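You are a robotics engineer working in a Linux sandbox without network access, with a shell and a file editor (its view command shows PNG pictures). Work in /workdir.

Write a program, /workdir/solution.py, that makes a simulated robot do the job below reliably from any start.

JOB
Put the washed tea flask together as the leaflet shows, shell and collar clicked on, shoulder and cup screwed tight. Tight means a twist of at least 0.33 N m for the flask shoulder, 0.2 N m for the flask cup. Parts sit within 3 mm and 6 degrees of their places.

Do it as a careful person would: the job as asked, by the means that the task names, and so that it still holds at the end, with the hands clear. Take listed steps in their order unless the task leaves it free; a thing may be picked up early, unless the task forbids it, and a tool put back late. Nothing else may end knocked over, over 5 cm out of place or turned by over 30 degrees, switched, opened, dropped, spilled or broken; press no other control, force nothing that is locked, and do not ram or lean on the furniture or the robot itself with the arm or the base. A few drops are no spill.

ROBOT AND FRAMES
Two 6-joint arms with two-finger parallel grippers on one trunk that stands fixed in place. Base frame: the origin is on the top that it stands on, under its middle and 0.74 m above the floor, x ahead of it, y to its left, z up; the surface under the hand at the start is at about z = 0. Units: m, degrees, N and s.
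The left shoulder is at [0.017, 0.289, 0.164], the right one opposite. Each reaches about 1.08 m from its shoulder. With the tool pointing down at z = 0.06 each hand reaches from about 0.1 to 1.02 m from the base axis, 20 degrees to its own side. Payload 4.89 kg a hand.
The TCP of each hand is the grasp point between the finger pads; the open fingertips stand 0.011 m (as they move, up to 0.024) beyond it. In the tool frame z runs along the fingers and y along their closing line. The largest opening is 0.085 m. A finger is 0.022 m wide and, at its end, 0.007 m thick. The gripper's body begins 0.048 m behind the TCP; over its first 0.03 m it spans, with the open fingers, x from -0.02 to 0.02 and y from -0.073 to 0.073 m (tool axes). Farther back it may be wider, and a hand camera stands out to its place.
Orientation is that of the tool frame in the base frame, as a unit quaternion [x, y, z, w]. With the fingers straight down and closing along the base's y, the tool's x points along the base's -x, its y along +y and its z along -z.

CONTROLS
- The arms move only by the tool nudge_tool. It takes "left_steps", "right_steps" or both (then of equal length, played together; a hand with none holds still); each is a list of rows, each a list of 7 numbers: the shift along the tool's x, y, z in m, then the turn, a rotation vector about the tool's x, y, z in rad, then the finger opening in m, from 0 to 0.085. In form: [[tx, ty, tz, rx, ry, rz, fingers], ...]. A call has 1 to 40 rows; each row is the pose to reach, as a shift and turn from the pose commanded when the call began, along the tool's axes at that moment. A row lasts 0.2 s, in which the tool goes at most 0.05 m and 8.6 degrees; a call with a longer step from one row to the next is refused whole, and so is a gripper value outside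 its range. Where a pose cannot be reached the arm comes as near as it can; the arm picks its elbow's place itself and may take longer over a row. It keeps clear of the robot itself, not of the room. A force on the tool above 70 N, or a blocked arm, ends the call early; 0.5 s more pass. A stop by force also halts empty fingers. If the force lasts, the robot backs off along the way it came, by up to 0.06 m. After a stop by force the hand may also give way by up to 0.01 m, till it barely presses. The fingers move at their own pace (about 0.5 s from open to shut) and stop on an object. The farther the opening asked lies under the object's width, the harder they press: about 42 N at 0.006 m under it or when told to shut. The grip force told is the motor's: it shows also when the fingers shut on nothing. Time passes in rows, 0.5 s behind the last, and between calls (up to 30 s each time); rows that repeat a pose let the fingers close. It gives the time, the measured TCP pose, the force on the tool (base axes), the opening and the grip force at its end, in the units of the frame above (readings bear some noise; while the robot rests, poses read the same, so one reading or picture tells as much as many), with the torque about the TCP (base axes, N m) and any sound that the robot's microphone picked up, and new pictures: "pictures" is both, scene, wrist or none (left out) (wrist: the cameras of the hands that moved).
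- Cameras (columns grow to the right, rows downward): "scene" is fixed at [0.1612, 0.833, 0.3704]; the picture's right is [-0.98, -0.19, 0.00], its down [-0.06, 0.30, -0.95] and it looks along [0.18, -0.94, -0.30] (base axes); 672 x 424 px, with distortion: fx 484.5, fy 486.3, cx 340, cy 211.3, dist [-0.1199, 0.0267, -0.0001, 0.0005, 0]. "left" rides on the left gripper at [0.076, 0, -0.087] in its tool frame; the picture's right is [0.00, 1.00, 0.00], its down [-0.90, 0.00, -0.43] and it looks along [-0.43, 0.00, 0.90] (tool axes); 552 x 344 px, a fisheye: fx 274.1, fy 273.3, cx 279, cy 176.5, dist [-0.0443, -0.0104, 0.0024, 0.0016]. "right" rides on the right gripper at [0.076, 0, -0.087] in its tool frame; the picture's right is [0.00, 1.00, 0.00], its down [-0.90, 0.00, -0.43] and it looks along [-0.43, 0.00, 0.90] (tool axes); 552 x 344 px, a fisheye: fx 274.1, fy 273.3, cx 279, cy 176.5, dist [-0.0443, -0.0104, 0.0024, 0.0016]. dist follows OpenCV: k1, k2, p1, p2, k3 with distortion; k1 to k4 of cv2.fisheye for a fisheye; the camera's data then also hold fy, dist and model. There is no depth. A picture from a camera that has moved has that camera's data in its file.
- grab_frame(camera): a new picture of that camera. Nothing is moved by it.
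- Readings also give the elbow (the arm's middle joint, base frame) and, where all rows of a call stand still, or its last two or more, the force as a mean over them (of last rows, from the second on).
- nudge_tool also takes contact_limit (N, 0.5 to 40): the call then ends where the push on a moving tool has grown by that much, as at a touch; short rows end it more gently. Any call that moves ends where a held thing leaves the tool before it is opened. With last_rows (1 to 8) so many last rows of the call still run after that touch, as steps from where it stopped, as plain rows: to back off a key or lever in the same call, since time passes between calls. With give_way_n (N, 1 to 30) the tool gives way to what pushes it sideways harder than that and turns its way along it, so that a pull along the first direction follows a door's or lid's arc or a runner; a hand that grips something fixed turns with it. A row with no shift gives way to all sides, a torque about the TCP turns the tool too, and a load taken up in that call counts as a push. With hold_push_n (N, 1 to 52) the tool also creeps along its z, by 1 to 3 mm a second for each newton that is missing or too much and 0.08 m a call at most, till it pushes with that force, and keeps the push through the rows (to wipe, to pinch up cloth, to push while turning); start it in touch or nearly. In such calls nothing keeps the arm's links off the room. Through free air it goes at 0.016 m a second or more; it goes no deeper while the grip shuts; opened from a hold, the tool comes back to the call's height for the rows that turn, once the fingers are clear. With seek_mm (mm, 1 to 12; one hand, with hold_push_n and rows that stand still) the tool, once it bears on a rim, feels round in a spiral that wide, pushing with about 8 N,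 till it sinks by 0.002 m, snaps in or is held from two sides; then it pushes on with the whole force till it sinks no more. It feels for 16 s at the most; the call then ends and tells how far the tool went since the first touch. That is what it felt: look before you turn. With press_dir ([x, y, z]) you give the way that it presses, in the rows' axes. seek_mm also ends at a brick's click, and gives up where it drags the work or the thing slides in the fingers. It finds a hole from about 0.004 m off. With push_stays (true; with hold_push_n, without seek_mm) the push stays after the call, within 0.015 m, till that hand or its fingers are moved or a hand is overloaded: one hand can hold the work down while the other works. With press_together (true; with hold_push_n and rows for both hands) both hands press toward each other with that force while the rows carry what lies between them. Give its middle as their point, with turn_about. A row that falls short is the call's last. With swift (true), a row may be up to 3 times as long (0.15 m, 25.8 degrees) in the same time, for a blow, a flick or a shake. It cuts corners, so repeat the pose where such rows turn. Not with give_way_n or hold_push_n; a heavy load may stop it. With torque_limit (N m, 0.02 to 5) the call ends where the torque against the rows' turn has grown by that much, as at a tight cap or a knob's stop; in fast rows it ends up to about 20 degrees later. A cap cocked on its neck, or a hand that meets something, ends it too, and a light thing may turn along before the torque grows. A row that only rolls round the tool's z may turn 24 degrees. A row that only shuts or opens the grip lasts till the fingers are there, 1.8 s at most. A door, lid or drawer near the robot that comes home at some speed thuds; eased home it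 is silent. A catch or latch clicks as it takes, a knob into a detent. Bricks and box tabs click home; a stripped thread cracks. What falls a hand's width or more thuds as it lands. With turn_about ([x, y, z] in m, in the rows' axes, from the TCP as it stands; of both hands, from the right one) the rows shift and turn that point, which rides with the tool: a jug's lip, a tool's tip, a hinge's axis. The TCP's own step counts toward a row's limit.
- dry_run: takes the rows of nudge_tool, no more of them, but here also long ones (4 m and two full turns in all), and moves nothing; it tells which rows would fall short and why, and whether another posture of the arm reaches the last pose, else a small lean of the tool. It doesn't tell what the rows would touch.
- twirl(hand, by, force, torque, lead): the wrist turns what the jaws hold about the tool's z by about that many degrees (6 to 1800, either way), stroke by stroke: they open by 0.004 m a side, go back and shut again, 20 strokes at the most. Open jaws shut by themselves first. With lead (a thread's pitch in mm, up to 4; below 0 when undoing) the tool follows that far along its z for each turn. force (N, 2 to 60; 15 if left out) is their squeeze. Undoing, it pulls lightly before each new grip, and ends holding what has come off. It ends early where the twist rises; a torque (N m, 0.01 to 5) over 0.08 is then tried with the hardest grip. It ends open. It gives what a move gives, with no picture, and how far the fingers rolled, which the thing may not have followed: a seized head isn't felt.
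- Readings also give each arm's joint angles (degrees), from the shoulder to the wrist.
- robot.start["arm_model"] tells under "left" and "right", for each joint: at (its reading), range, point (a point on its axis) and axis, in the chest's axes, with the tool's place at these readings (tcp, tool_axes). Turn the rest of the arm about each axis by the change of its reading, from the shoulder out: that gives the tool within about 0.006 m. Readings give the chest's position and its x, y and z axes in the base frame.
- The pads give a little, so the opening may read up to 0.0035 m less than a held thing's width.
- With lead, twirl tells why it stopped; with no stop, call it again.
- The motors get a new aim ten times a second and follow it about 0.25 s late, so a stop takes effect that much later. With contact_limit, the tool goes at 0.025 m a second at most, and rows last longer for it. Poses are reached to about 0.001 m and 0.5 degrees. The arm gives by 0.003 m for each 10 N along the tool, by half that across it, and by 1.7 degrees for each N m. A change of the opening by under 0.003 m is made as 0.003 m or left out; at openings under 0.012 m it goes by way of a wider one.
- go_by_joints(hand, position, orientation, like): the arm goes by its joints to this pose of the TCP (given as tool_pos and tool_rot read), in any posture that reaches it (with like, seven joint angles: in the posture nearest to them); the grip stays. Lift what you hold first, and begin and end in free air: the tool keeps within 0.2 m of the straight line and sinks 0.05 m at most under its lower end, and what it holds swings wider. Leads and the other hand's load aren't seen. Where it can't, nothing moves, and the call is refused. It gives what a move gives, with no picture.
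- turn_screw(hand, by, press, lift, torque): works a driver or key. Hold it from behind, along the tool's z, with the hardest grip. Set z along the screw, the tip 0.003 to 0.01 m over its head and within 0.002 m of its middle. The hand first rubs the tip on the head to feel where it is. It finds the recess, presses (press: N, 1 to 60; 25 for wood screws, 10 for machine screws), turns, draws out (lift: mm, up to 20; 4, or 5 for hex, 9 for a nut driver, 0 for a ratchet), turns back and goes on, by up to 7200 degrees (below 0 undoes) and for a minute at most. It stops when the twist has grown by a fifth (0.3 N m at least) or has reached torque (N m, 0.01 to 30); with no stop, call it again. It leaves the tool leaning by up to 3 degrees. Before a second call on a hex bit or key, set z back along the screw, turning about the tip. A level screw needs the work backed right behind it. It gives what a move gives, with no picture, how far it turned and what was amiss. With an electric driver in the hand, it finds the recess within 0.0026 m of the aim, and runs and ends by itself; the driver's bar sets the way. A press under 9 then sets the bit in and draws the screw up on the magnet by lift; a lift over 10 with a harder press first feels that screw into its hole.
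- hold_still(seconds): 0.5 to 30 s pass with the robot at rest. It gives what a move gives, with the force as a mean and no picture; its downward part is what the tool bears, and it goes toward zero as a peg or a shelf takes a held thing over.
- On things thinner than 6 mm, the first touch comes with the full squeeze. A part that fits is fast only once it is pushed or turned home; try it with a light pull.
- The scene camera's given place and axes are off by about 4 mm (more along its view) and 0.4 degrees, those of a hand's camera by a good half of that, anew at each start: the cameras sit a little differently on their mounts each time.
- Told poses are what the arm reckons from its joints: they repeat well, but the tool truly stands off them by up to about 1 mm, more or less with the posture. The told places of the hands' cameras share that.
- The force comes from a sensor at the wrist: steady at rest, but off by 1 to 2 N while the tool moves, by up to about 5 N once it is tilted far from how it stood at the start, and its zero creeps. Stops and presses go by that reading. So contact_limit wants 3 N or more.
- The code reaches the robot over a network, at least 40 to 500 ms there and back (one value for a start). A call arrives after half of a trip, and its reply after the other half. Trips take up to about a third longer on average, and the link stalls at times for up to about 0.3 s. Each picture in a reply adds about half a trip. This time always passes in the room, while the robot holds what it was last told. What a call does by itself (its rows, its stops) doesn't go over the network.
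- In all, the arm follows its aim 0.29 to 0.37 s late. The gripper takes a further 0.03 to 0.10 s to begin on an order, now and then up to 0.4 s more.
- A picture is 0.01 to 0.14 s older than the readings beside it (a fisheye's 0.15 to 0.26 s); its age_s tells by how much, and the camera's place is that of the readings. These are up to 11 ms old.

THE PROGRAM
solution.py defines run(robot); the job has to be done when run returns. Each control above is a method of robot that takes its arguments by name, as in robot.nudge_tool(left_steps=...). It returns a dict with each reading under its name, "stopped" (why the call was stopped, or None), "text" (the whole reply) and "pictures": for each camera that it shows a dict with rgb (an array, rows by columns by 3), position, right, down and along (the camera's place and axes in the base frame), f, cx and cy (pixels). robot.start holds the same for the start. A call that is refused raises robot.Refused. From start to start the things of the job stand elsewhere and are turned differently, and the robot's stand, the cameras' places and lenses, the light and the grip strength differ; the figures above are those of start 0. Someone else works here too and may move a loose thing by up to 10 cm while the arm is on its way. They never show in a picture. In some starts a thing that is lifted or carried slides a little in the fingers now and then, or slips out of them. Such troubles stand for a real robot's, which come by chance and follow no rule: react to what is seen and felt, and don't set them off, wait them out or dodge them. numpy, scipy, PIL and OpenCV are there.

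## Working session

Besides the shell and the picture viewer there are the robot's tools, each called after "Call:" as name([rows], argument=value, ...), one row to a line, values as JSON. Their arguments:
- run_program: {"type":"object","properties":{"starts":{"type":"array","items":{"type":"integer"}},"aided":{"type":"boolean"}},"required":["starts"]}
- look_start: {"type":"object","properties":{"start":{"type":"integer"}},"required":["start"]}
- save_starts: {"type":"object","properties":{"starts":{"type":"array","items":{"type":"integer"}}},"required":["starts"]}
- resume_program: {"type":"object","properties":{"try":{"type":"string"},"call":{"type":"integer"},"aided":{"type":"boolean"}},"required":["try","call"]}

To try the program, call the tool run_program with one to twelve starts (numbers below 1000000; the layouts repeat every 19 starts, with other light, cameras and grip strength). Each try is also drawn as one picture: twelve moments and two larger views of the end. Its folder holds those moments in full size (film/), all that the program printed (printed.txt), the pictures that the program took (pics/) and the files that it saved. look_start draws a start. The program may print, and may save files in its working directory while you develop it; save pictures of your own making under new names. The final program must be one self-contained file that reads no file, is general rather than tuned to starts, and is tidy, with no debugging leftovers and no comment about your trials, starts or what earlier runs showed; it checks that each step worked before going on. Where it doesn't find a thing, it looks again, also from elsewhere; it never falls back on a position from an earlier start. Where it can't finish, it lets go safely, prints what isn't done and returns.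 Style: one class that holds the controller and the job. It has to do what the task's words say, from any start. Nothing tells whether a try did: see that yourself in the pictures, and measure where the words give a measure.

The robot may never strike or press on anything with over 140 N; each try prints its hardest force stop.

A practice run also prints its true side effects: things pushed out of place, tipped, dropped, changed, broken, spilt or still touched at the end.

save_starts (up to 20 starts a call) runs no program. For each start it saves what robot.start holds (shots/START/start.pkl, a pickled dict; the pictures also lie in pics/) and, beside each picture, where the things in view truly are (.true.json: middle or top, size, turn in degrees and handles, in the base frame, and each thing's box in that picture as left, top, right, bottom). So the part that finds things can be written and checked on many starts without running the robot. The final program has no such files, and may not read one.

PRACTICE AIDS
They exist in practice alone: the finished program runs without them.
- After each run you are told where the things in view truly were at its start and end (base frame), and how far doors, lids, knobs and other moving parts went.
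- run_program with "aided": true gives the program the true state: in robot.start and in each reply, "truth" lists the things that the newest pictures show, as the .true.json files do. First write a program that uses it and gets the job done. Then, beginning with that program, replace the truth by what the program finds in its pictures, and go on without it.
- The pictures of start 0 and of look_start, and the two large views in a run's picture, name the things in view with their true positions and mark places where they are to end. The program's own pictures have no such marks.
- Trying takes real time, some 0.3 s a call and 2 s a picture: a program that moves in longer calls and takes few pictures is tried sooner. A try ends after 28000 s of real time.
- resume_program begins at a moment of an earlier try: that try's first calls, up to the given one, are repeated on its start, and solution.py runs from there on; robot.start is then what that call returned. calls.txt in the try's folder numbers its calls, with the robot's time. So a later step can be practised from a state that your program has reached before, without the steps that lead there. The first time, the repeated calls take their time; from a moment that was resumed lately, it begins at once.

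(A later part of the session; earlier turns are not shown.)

```bash
cd /workdir && sed -n 380,720p solution.py
```

```text
        position, rotation = self.pose(hand)
        return position + rotation.apply(self.held["bottom"])

    def held_height(self, hand):
        return self.held_place(hand)[2] - self.places["foot"][2]

    def let_go(self, hand, idle):
        self.unload(hand, idle)
        held, self.held = self.held, None
        self.grip(hand, self.room_for(held["name"]))
        self.shift(hand, (PARTS[held["name"]]["depth"] * MM + 0.015) * UP, step=0.01)

    def set_down(self, hand, spot):
        position, rotation = self.carry_pose(spot, 0)
        self.travel(hand, position + (PARTS[self.held["name"]]["depth"] * MM + 0.015) * UP, rotation)
        idle = self.push(hand)
        self.feel_down(hand, position[2] - 0.005, 0.008)
        self.places[self.held["name"]] = np.array([*self.held_place(hand)[:2], spot[2]])
        self.let_go(hand, idle)

    def fetch(self, hand, name):
        """Picks a part up. The seal goes on only from upright fingers, so it may need a better spot first."""
        self.locate(hand, name)
        self.pick(hand, name)
        if name == "seal" and self.held["axes"].apply(UP)[2] > -0.995:
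            self.set_down(hand, self.free_spot(hand, self.held["origin"]))
            self.locate(hand, name)
            self.pick(hand, name)

    def free_spot(self, hand, near):
        """A spot with room round it, near a place and far enough from the arm's own base for upright fingers."""
        spots = near + np.array([[x, y, 0] for x in np.arange(0, 0.16, 0.01) for y in np.arange(-0.12, 0.13, 0.01)])
        things = self.obstacles()
        room = (np.linalg.norm(spots[:, None, :2] - things[:, :2], axis=2) - things[:, 2]).min(1)
        merit = np.minimum(room, 0.07) - 0.2 * np.linalg.norm(spots - near, axis=1)
        merit[np.linalg.norm(spots[:, :2] - ARM_AXES[hand], axis=1) < 0.29] = -1
        return spots[np.argmax(merit)]

    def choose_spin(self, hand, name, target):
        if name == "shell":
            return 180 - self.handle
        position, rotation = self.carry_pose(target, 0)
        return -self.yaw(hand, position, rotation)

    def line_up(self, hand, name, spin):
        """Brings the held part over the flask, with a last look at both."""
        for _ in range(3):
            yaw = self.yaw(hand, *self.carry_pose(self.places["foot"], spin))
            self.travel(hand, *self.view_pose(hand, "foot", yaw))
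            if self.offset(self.look(hand), "foot") > 0.0015:
                self.locate(hand, "foot")
            entry = self.places["foot"] + PARTS[name]["entry"] * MM * UP
            self.travel(hand, *self.carry_pose(entry + 0.018 * UP, spin))
            picture = self.look(hand)
            self.see_slide(picture)
            if name != "pad" or self.offset(picture, "foot") < 0.003:
                self.settle(hand, *self.carry_pose(entry + 0.006 * UP, spin))
                return
        raise RuntimeError("the flask is no longer where it was")

    def set_in(self, hand, name):
        """Lowers the held part onto the flask till it rests where it should, and lets go."""
        spin = self.choose_spin(hand, name, self.places["foot"])
        self.line_up(hand, name, spin)
        idle = self.push(hand)
        rest = PARTS[name]["rest"] * MM
        shifts = [np.zeros(3), *(0.0012 * self.circle(np.arange(6) * np.pi / 3)),
                  *(0.0025 * self.circle(np.arange(8) * np.pi / 4))]
        for shift in shifts:
            if shift.any():
                height = self.held_height(hand)
                self.unload(hand, idle)
                self.shift(hand, 0.003 * UP)
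                self.settle(hand, *self.carry_pose(self.places["foot"] + shift + (height + 0.003) * UP, spin))
            home = self.pose(hand)[0][2] - self.held_height(hand) + rest
            if self.held_height(hand) < rest + 0.03 or not self.feel_down(hand, home + 0.012, step=0.004):
                if not self.feel_down(hand, home - 0.009, 0.012):
                    raise RuntimeError(f"the {name} finds nothing to rest on")
            if self.held_height(hand) > rest + 0.003:
                self.see_slide(self.look(hand))
            if self.held_height(hand) < rest + 0.003:
                self.let_go(hand, idle)
                return
        raise RuntimeError(f"the {name} does not go in")

    def press_home(self, hand, name):
        """Presses on the top of a part with the fingertips and checks that it is down on its seat."""
        part = PARTS[name]
        opening, force = part["press"][0] * MM, part["press"][1]
        rotation = self.downward(self.yaw(hand, *self.pose(hand)))
        top = self.places["foot"] + ((part["seat"] + part["height"]) * MM + self.fingertip(opening)) * UP
        loose = (part["rest"] - part["seat"]) * MM
        self.grip(hand, opening)
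        self.follow(hand, [(top + (loose + 0.015) * UP, rotation)])
        self.settle(hand, top + (loose + 0.012) * UP, rotation)
        idle = self.push(hand)
        touched = self.feel_down(hand, top[2] - 0.005, 0.007 + (0 if "tight" in part else loose))
        if touched and part.get("clicks"):
            self.click_in(hand, force)
        elif touched and force > 4:
            self.bear_down(hand, force + idle)
        height = self.pose(hand)[0][2] - top[2]
        self.unload(hand, idle)
        self.shift(hand, (loose + 0.025) * UP, step=0.01)
        if not touched or height > 0.002:
            raise RuntimeError(f"the {name} is not on its seat")
        if part.get("clicks") and not self.clicked:
            raise RuntimeError(f"the {name} did not click")

    def centre_pad(self, hand):
        """Pushes a pad that lies askew on the foot over the peg, by closing the fingers round it twice."""
        width = 2 * PARTS["pad"]["radius"] * MM
        position = self.places["foot"] + (PARTS["foot"]["height"] * MM + self.fingertip(width)) * UP
        self.grip(hand, 0.085)
        for turn in (45, -45):
            self.travel(hand, position + 0.02 * UP, self.downward(self.heading(hand, position) + turn))
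            self.reach_round(hand, "pad", position[2])
            self.grip(hand, width + 0.001)
            self.grip(hand, 0.085)
            self.shift(hand, 0.03 * UP, step=0.01)

    def turn(self, hand, name, angles, **limits):
        """Rolls the shut hand through some angles. Returns whether the twist stopped it."""
        stopped = self.nudge(hand, [[0, 0, 0, 0, 0, np.radians(angle), 0.0] for angle in angles], **limits)
        if self.state[hand + "_grip_width"] < PARTS[name]["width"] * MM - 0.0025:
            raise RuntimeError(f"the {name} slipped in the fingers as it was turned")
        return "torque" in stopped

    def turn_stroke(self, hand, name, heading, zero, force):
        """Turns the gripped part as far as the wrist goes or till it is tight. Returns the greatest twist."""
        part = PARTS[name]
        self.bear_down(hand, force, 4)
        room = self.yaw(hand, *self.pose(hand)) - heading + MAX_SWING
        stopped = self.turn(hand, name, [*np.linspace(0, room, 40)[1:], room], hold_push_n=force, torque_limit=0.13)
        twist = self.state[hand + "_torque"][2] - zero
        if not stopped and twist < 0.12:
            return twist
        self.bear_down(hand, part["push"], 8)
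        for push in range(part["push"], part["push"] + 14):
            if twist >= TWIST_AIM * part["tight"] or self.yaw(hand, *self.pose(hand)) < heading - MAX_SWING - 10:
                break
            angle = 7 if twist < 0.12 else 3
            self.turn(hand, name, (angle / 2, angle, angle), hold_push_n=push)
            twist = max(twist, self.state[hand + "_torque"][2] - zero)
        return twist

    def centre_on(self, hand, name):
        """Measures the flask's place afresh by the part that sits loosely on it."""
        self.places[name] = self.places["foot"] + PARTS[name]["rest"] * MM * UP
        self.locate(hand, name)
        self.places["foot"][:2] = self.places.pop(name)[:2]

    def screw_on(self, hand, name):
        part = PARTS[name]
        self.centre_on(hand, name)
        heading = self.heading(hand, self.places["foot"])
        start = self.downward(heading + MAX_SWING)
        position = self.grip_pose(name, self.places["foot"] + part["rest"] * MM * UP, start)
        seated = position[2] - (part["rest"] - part["seat"]) * MM
        self.grip(hand, part["width"] * MM + 0.014)
        self.travel(hand, position + (part["depth"] * MM + 0.015) * UP, start)
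        self.reach_round(hand, name, position[2])
        for force in (8, 12, 12, 12, 12, 12):
            idle, zero = self.push(hand), self.state[hand + "_torque"][2]
            self.close_on(hand, name)
            try:
                twist = self.turn_stroke(hand, name, heading, zero, force)
            finally:
                self.unload(hand, idle)
                self.grip(hand, self.state[hand + "_grip_width"] + 0.014)
            if twist >= TWIST_ENOUGH * part["tight"]:
                break
            now = self.yaw(hand, *self.pose(hand))
            position[2] = max(position[2] - 0.004 * (heading + MAX_SWING - now) / 360, seated)
            self.follow(hand, [(position, self.downward(yaw)) for yaw in np.linspace(now, heading + MAX_SWING, 3)[1:]])
        self.shift(hand, (part["depth"] * MM + 0.025) * UP, step=0.01)
        if twist < TWIST_ENOUGH * part["tight"]:
            raise RuntimeError(f"the {name} does not come tight")
        print(f"The {name} is screwed on with {twist:.2f} N m.")

    # ---- the job

    def hand_for(self, name):
        return "left" if self.places[name][1] > self.places["foot"][1] else "right"

    def put_on(self, name):
        self.hand = self.hand_for(name)
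        self.park("right" if self.hand == "left" else "left")
        self.clicked = False
        self.locate(self.hand, "foot")
        self.fetch(self.hand, name)
        self.set_in(self.hand, name)
        self.built.append(name)
        if name == "shell":
            self.handle = 180.0

    def fasten(self, name):
        if "tight" in PARTS[name]:
            self.screw_on(self.hand, name)
        self.press_home(self.hand, name)

    def empty_hands(self):
        if self.held:
            self.set_down(self.held["hand"], self.held["origin"])

    def start_afresh(self):
        self.empty_hands()
        lost = [] if "foot" in self.places else ["foot"]
        self.survey([name for name in LOOKS if name not in self.built or name in lost])

    def back_off(self):
        self.park(self.hand)
        if "foot" not in self.places:
            self.survey(["foot"])
        self.locate(self.hand, "foot")
        if self.built[-1] == "pad":
            self.centre_pad(self.hand)

    def persist(self, step, name, remedy, tries):
        for left in range(tries - 1, -1, -1):
            try:
                if left < tries - 1:
                    remedy()
                return step(name)
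            except (RuntimeError, self.robot.Refused) as trouble:
                if not left:
                    raise
                print(f"Trying again because {trouble}.")

    def fit_part(self, name):
        self.persist(self.put_on, name, self.start_afresh, 6)
        self.persist(self.fasten, name, self.back_off, 3)

    def clear_hands(self):
        for step, *arguments in ((self.empty_hands,), (self.park, "left"), (self.park, "right")):
            try:
                step(*arguments)
            except (RuntimeError, self.robot.Refused) as trouble:
                print(f"While clearing the hands: {trouble}.")

    def run(self):
        to_do = list(PARTS)[1:]
        try:
            for hand in PARKING:
                self.shift(hand, max(0.36 - self.pose(hand)[0][2], 0.001) * UP)
            self.survey(list(LOOKS))
            while to_do:
                self.fit_part(to_do[0])
                to_do.pop(0)
            print("All parts are on, but a catch sprang open again." if self.sprung else "The flask is put together.")
        except (RuntimeError, self.robot.Refused) as trouble:
            print(f"Stopped because {trouble}. Not fitted: {', '.join(to_do)}.")
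        self.clear_hands()

    # ---- pictures

    def camera(self, picture):
        """The place and axes of the camera, corrected for how it sits on its mount."""
        mount = self.mounts[picture["hand"]]
        return (picture["position"] + picture["axes"] @ mount[:3],
                picture["axes"] @ Rotation.from_rotvec(mount[3:]).as_matrix())

    def unsure(self, hand):
        """How little is known of a camera's mount: 2 at first, 0 once it has seen a few things."""
        return int(np.sqrt(np.trace(self.doubts[hand][:2, :2])) / 0.0012)

    @staticmethod
    def lens(picture, rays):
        aside = np.maximum(np.hypot(rays[..., 0], rays[..., 1]), 1e-9)
        angle = np.arctan2(aside, rays[..., 2])
        scale = angle * np.polyval([*picture["dist"][::-1], 1], angle ** 2) / aside
        return rays[..., :2] * scale[..., None] * [picture["f"], picture["fy"]] + [picture["cx"], picture["cy"]]

    def project(self, picture, points):
        eye, axes = self.camera(picture)
        return self.lens(picture, (points - eye) @ axes)

    @staticmethod
    def sample(picture, pixels):
        grid = pixels.astype(np.float32).reshape(len(pixels), -1, 2)
        colours = cv2.remap(picture["image"], grid, None, cv2.INTER_CUBIC, borderMode=cv2.BORDER_REPLICATE)
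        return np.maximum(colours, 0).reshape(*pixels.shape[:-1], 3)

    def in_view(self, picture, points, pixels):
        """Whether points lie in the picture and not behind the fingers."""
        rows, columns = picture["image"].shape[:2]
        seen = np.all((pixels > [30, 4]) & (pixels < [columns - 30, rows - 20]), axis=-1)
        position, rotation = picture["tool"]
        rays = (points - position) @ rotation.as_matrix() - CAMERA
        for x in (0.013, 0.0, -0.013):
            along = (x - CAMERA[0]) / np.minimum(rays[..., 0], -1e-6)
            outside = np.abs(rays[..., 1] * along) - picture["opening"] / 2
            depth = CAMERA[2] + rays[..., 2] * along
            back = self.fingertip(picture["opening"]) + 0.003 - depth
            finger = (back > 0) & (outside > -0.002) & (outside < 0.013 + 0.6 * back)
            seen &= ~((along < 1) & (finger | (depth < -0.035)))
        if picture["load"]:
            bottom, part = picture["load"]
            eye, rays = picture["position"], points - picture["position"]
            for height in bottom[2] + np.linspace(0, part["height"] * MM, 4):
                crossing = eye + rays * (height - eye[2]) / rays[..., 2:]
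                seen &= np.linalg.norm((crossing - bottom)[..., :2], axis=-1) > part["radius"] * MM + 0.003
        return seen

    @staticmethod
    def exposed(rims, points, eye):
        """Whether points on the rims of a part are clear of its higher rims, all in the part's own axes."""
        clear = np.ones(points.shape[:2], bool)
        for radius, height in rims:
            along = (height - points[..., 2]) / (eye[2] - points[..., 2])
            reach = np.linalg.norm(points[..., :2] + along[..., None] * (eye[:2] - points[..., :2]), axis=-1)
            alike = (rims[:, :1] * radius > 0)
            clear &= ~(alike & (along > 1e-6) & (reach * np.sign(radius) < radius + 0.0007))
        return clear

    @staticmethod
    def common_shift(strengths, normals, slack):
        """How far along each normal the edges lie under the one shift, of some pixels at most, that meets most."""
        grid = np.arange(-slack, slack + 0.1, 0.5)
        shifts = np.stack(np.meshgrid(grid, grid), -1).reshape(-1, 2)
        lengths = np.linalg.norm(shifts, axis=1)
        along = normals @ shifts[lengths <= slack].T
        met = np.take_along_axis(strengths, np.int32(4 * along + strengths.shape[1] / 2), 1).sum(0)
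        return along[:, np.argmax(met * (1 - 0.02 * lengths[lengths <= slack]))]

    def edges(self, picture, rims, place, reach):
        """Finds, sector by sector, the edge in the picture within some pixels of each rim."""
        angles = (np.arange(24)[:, None] + np.linspace(-0.4, 0.4, 5)) * np.pi / 12
        own = np.abs(rims[:, 0, None, None, None]) * self.circle(angles) + rims[:, 1, None, None, None] * UP
        points = own + place
        pixels = self.project(picture, points)
        tangents = self.project(picture, points + 1e-4 * self.circle(angles + np.pi / 2)) - pixels
        normals = tangents[..., ::-1] * [1, -1] / np.linalg.norm(tangents, axis=-1, keepdims=True)
        steps = np.arange(-reach - 1, reach + 1.01, 0.25)
        profiles = self.sample(picture, pixels[..., None, :] + steps[:, None] * normals[..., None, :]).mean(2)
        seen = self.in_view(picture, points, pixels).all(2)
        seen &= self.exposed(rims, own[:, :, 2], picture["position"] - place)
        points, normals, profiles, steps = points[seen][:, 2], normals[seen][:, 2], profiles[seen], steps[3:-3]
        slopes = np.linalg.norm(profiles[:, 4:] - profiles[:, :-4], axis=-1)
        slopes /= np.sqrt(profiles.mean((1, 2)) + 20)[:, None]
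        before, at, after = slopes[:, :-2], slopes[:, 1:-1], slopes[:, 2:]
```

```bash
cd /workdir && sed -n 720,1011p solution.py
```

```text
        before, at, after = slopes[:, :-2], slopes[:, 1:-1], slopes[:, 2:]
        window = min(reach, 2)
        expected = self.common_shift(at / (at + 1.5), normals, reach - window)
        merit = at * (at >= before) * (at >= after) * np.exp(-((steps - expected[:, None]) / window) ** 2)
        best = merit.argmax(1)[:, None]
        before, at, after, merit = (np.take_along_axis(v, best, 1)[:, 0] for v in (before, at, after, merit))
        offsets = steps[best[:, 0]] + 0.125 * (before - after) / np.minimum(before - 2 * at + after, -1e-6)
        return points, normals, offsets, (merit > 0) * at ** 2 / (at ** 2 + 0.36)

    def fit(self, pictures, rims, place, spread, learn=False):
        """Moves the rims of a part onto the edges in the pictures, all of one camera.

        The spread tells how far its place may be off along x, y and z. Returns the share of the rims
        that the pictures bear out and the place. The camera's mount is refined along with it.
        """
        hand = pictures[0]["hand"]
        mount = self.mounts[hand]
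        prior = np.diag(np.r_[np.zeros(6), 1 / np.maximum(spread, 1e-6) ** 2])
        prior[:6, :6] = np.linalg.inv(self.doubts[hand])
        change, centre = np.zeros(9), place
        for reach in (4 + 4 * self.unsure(hand), 3, 2, 1.5, 1.5):
            slopes, offsets, weights = [], [], []
            for picture in pictures:
                points, normals, offset, weight = self.edges(picture, rims, centre, reach)
                eye, view = self.camera(picture)
                rays = (points - eye) @ view
                moved = self.lens(picture, rays[:, None] + 1e-5 * np.eye(3)) - self.lens(picture, rays)[:, None]
                slope = (moved * normals[:, None]).sum(2) / 1e-5
                slopes.append(np.c_[-slope, np.cross(slope, rays), slope @ view.T])
                offsets.append(offset)
                weights.append(weight)
            slopes, offsets, weights = map(np.concatenate, (slopes, offsets, weights))
            step = np.zeros(9)
            for scale in (reach, reach / 2, reach / 4, reach / 4):
                trust = weights ** 2 / (1 + ((offsets - slopes @ step) / scale) ** 2)
                known = prior + slopes.T * trust @ slopes
                step = np.linalg.solve(known, slopes.T * trust @ offsets - prior @ change)
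            change += step
            centre = place + change[6:]
            self.mounts[hand] = mount + change[:6]
        support = (weights * (np.abs(offsets - slopes @ step) < 0.5)).sum() / (len(weights) + 4)
        if learn and support > 0.5:
            self.doubts[hand] = np.linalg.inv(known)[:6, :6] + np.diag([0.0001] * 3 + [0.0003] * 3) ** 2
        else:
            self.mounts[hand] = mount
        return support, centre

    @staticmethod
    def directions(image):
        """The directions of the edges in an image as doubled angles, shorter where an edge is faint."""
        down, right = np.gradient(np.sqrt(image + 10), axis=(0, 1))
        field = ((right + 1j * down) ** 2).sum(2)
        return field / (np.abs(field) + 0.09)

    def top_view(self, picture):
        """The edges in the picture that the camera would take if it looked straight down."""
        if "top" not in picture:
            grid = np.arange(-260, 261) / 260
            rays = np.stack([*np.meshgrid(grid, grid), -np.ones((521, 521))], -1)
            pixels = self.lens(picture, rays @ picture["axes"])
            seen = self.in_view(picture, picture["position"] + rays, pixels) & (np.linalg.norm(rays, axis=2) < 1.45)
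            field = self.directions(self.sample(picture, pixels)) * seen
            picture["top"] = [layer.astype(np.float32) for layer in (field.real, field.imag, seen)]
        return picture["top"]

    def ring_votes(self, pictures, rims, corner, size):
        """For each cell of a millimetre grid on the counter, how well the pictures show such rims there."""
        rims = rims[rims[:, 1] > 0.005]
        votes, looks = 0, 0.5 * len(rims)
        for picture in pictures:
            eye, axes = self.camera(picture)
            slack = 1 + 2 * self.unsure(picture["hand"])
            for radius, height in rims:
                drop = eye[2] - corner[2] - height
                wide = 260 * abs(radius) / drop
                grid = np.arange(-int(wide) - 3, int(wide) + 4)
                spokes = grid + 1j * grid[:, None]
                ring = np.exp(-(np.abs(spokes) - wide) ** 2 / 0.72)
                ring = ring / ring.sum() * np.exp(2j * np.angle(spokes))
                cosine, sine, seen = (cv2.filter2D(layer, -1, kernel, borderType=cv2.BORDER_CONSTANT) for layer, kernel
                                      in zip(self.top_view(picture), (ring.real, ring.imag, np.abs(ring))))
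                plane = np.c_[[MM, 0, 0], [0, MM, 0], corner + height * UP - eye]
                warp = np.array([[260, 0, -260], [0, 260, -260], [0, 0, -1]]) @ picture["axes"] @ axes.T @ plane
                vote, seen = (cv2.warpPerspective(layer, warp, size, flags=cv2.INTER_LINEAR | cv2.WARP_INVERSE_MAP)
                              for layer in (cv2.dilate(cosine + sine, np.ones((slack, slack))), seen))
                votes, looks = votes + vote, looks + seen
        return votes / looks

    # ---- looking

    def view_pose(self, hand, name, yaw):
        """A pose from which the hand's camera looks nearly straight down on a part."""
        rims = self.rims(name)
        radius = np.abs(rims[:, 0]).max()
        top = self.places[name] + rims[:, 1].max() * UP
        rotation = self.downward(yaw)
        position = top + (0.04 + radius) * UP
        for _ in range(2):
            ahead = CAMERA[0] - max(radius + 0.01 - 0.15 * (position[2] - CAMERA[2] - top[2]), 0)
            position[:2] = (top - rotation.apply([ahead, 0, 0]))[:2]
            position[2] = max(position[2], self.floor(hand, position, rotation))
        return position, rotation

    def views(self, hand, name):
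        """Two poses to see a part from, as near to opposite as the arm can reach."""
        place = self.places[name]
        heading = self.heading(hand, place)
        outward = np.degrees(np.arctan2(*(place[:2] - ARM_AXES[hand])[::-1]))
        first = 1 if self.yaw(hand, *self.pose(hand)) > heading else -1
        for side in (first, -first):
            for yaw, rise in ((heading + side * 90, 0), (outward + side * 55, 0.03), (outward + side * 25, 0.1)):
                position, rotation = self.view_pose(hand, name, yaw)
                if self.reaches(hand, position + rise * UP, rotation):
                    yield position + rise * UP, rotation
                    break

    def look(self, hand):
        self.state = self.robot.hold_still(seconds=0.5)
        picture = dict(self.robot.grab_frame(camera=hand)["pictures"][hand])
        axes = np.stack([picture["right"], picture["down"], picture["along"]], 1)
        position, rotation = self.pose(hand)
        picture.update(hand=hand, tool=(position, rotation), opening=self.state[hand + "_grip_width"],
                       position=position + rotation.apply(CAMERA), axes=Rotation.from_matrix(axes).as_matrix(),
                       image=cv2.GaussianBlur(picture["rgb"].astype(np.float32), (0, 0), 0.6), load=None)
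        if self.holds(hand):
            picture["load"] = self.held_place(hand), PARTS[self.held["name"]]
        return picture

    def looks(self, name):
        return STAGES[self.built[-1]] if name == "foot" else LOOKS[name]

    def rims(self, name):
        return MM * np.array(self.looks(name)["rims"])

    def coloured(self, pictures, name, place):
        """Whether a thing at that place has the right kind of colour: warm or neutral."""
        radius, height = self.looks(name)["face"]
        points = place + MM * (radius * self.circle(np.arange(24) * np.pi / 12) + height * UP)
        colours = []
        for picture in pictures:
            pixels = self.project(picture, points)
            colours += list(self.sample(picture, pixels)[self.in_view(picture, points, pixels)] + 3)
        return bool(colours) and (np.median([r / b for r, _, b in colours]) > 1.45) == self.looks(name)["warm"]

    def find(self, pictures, name):
        """Searches the pictures for a thing, away from the things already known. Returns whether it is there."""
        rims = self.rims(name)
        corner = np.array([0.1, -0.6, 0.0 if name == "foot" else TRAY])
        votes = self.ring_votes(pictures, rims, corner, (540, 1200))
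        for x, y, radius, _ in self.bodies([name]):
            cell = np.int32(([x, y] - corner[:2]) / MM)
            cv2.circle(votes, cell, int(radius / MM + PARTS[name]["radius"] - 12), 0, -1)
        for _ in range(8):
            _, vote, _, cell = cv2.minMaxLoc(votes)
            cv2.circle(votes, cell, 15, 0, -1)
            place = corner + MM * np.array([*cell, 0])
            top = place + rims[:, 1].max() * UP
            steep = [p for p in pictures if np.linalg.norm((top - p["position"])[:2]) < 0.8 * (p["position"] - top)[2]]
            if not steep or not self.coloured(steep, name, place):
                continue
            fits = []
            for hand in PARKING:
                own = [p for p in steep if p["hand"] == hand]
                if own:
                    fits.append((len(own), *self.fit(own, rims, place, (0.01, 0.01, 0.003), learn=True)))
            _, support, place = max(fits, key=lambda f: f[0])
            if np.sqrt(vote * support) > LOOKS[name]["least"]:
                self.places[name] = np.array([*place[:2], corner[2]])
                return True
        return False

    def find_handle(self, pictures):
        """The direction from the shell in which the pictures show a dark bar."""
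        angles = np.radians(np.arange(0, 360, 4))
        along, across = self.circle(angles)[:, None, None], self.circle(angles + np.pi / 2)[:, None, None]
        course = MM * np.array([(56, 95), (62, 95), (68, 95), (74, 94), (80, 88), (83, 75), (83, 60)])
        points = (self.places["shell"] + course[:, None, :1] * along + course[:, None, 1:] * UP
                  + MM * np.array([-10, -3, 0, 3, 10])[:, None] * across)
        darkness, looks = 0, 10
        for picture in pictures:
            pixels = self.project(picture, points)
            seen = self.in_view(picture, points, pixels).all(2)
            light = np.log(self.sample(picture, pixels).max(3) + 10)
            dip = np.minimum(light[..., 0], light[..., 4]) - light[..., 1:4].mean(2)
            darkness, looks = darkness + (np.clip(dip, -0.2, 0.5) * seen).sum(1), looks + seen.sum(1)
        return np.degrees(angles[np.argmax(darkness / looks)])

    def survey_poses(self, hand, rise):
        side = 1 if hand == "left" else -1
        for x, y, yaw in SURVEY:
            rotation = self.downward(side * yaw, 12)
            yield np.array([x, side * y, 0.43 + rise]) - rotation.apply(CAMERA), rotation

    def survey(self, names):
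        """Looks over the counter with the empty hands till the things named are found."""
        hands = [hand for hand in PARKING if not self.holds(hand)]
        for hand in PARKING:
            self.park(hand)
        for rise in (0.0, 0.05, 0.025):
            pictures = []
            for hand in hands:
                for pose in self.survey_poses(hand, rise):
                    self.travel(hand, *pose)
                    pictures.append(self.look(hand))
                self.park(hand)
            for name in names:
                self.places.pop(name, None)
            for name in names:
                if self.find(pictures, name) and name == "shell":
                    self.handle = self.find_handle(pictures)
            names = [name for name in names if name not in self.places]
            if not names:
                return
        raise RuntimeError(f"the {names[0]} is nowhere to be seen")

    def measure(self, pictures, name, level):
        """The place near its known one at which the pictures show a thing best, and how well."""
        rims = self.rims(name)
        corner = np.array([*(self.places[name][:2] - 0.02), level])
        cell = cv2.minMaxLoc(self.ring_votes(pictures, rims, corner, (41, 41)))[3]
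        return self.fit(pictures, rims, corner + MM * np.array([*cell, 0]), LEVEL)

    def offset(self, picture, name):
        """How far from its known place one picture shows a thing; infinite if it doesn't show it."""
        support, place = self.fit([picture], self.rims(name), self.places[name], LEVEL)
        return np.linalg.norm(place - self.places[name]) if support > 0.22 else np.inf

    def levels(self, name):
        """The heights at which a thing may stand near its known place: on the counter, a tray or the flask."""
        if name == "foot":
            return [0.0]
        if np.linalg.norm((self.places[name] - self.places["foot"])[:2]) < 0.03:
            return MM * np.linspace(PARTS[name]["seat"], PARTS[name]["rest"], 3)
        return [TRAY, 0.0]

    def locate(self, hand, name):
        """Measures the place of a thing from two sides, and searches for it if it has gone."""
        for attempt in range(4):
            pictures = []
            for pose in self.views(hand, name):
                self.travel(hand, *pose)
                pictures.append(self.look(hand))
            if not pictures:
                break
            fits = [self.measure(pictures, name, level) for level in self.levels(name)]
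            support, place = max(fits, key=lambda fit: fit[0] + 0.05 * (fit[1][2] > TRAY / 2))
            if support > 0.33 and self.coloured(pictures, name, place):
                self.places[name] = self.fit(pictures, self.rims(name), place, LEVEL, learn=True)[1]
                if all(self.offset(picture, name) < 0.0015 for picture in pictures):
                    return
            if attempt == 1:
                self.mounts[hand], self.doubts[hand] = np.zeros(6), MOUNT_DOUBT
            self.survey([name])
        raise RuntimeError(f"the {name} cannot be made out")

    def see_grip(self, hand, by_wall):
        """Notes how the part looks in the fingers. One gripped by its wall may have swung aside."""
        held = self.held
        held["picture"] = dict(self.look(hand), load=None)
        if by_wall:
            position, rotation = self.pose(hand)
            support, place = self.fit([held["picture"]], self.rims(held["name"]), self.held_place(hand), (MM, MM, 0))
            held["bottom"] = rotation.inv().apply(place - position)
        held["gripped"] = held["bottom"]

    def see_slide(self, picture):
        """Allows for how far the held part has slid, by matching its edges with those it showed when gripped."""
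        first = self.held["picture"]
        position, rotation = first["tool"]
        place = position + rotation.apply(self.held["gripped"])
        rims = self.rims(self.held["name"])
        spokes = self.circle(np.arange(72) * np.pi / 36)
        own = np.abs(rims[:, :1, None]) * spokes + rims[:, 1:, None] * UP
        bands = own[:, :, None] + spokes[:, None] * np.linspace(-0.002, 0.002, 9)[:, None]
        points = place + bands[self.exposed(rims, own, first["position"] - place)].reshape(-1, 3)
        points = points[self.in_view(first, points, self.project(first, points))]

        def edges_at(field, spots):
            columns, rows = np.int32(self.project(first, spots) + 0.5).T
            return field[rows.clip(0, field.shape[0] - 1), columns.clip(0, field.shape[1] - 1)].T

        before, now = edges_at(self.directions(first["image"]), points), self.directions(picture["image"])
        ahead = np.cross(rotation.apply([0, 1, 0]), -UP)
        slides = np.array([(x, z) for x in np.arange(-15, 16) * 0.0004 for z in np.arange(-6, 36) * 0.0004])
        likeness = (edges_at(now, points + (slides @ [ahead, -UP])[:, None]) @ before.conj()).real
        merit = likeness / np.sum(np.abs(before) ** 2) - np.abs(slides) @ [20, 4]
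        best = slides[merit.argmax()]
        self.held["bottom"] = self.held["gripped"] + rotation.inv().apply(best @ [ahead, -UP])


def run(robot):
    FlaskJob(robot).run()
```

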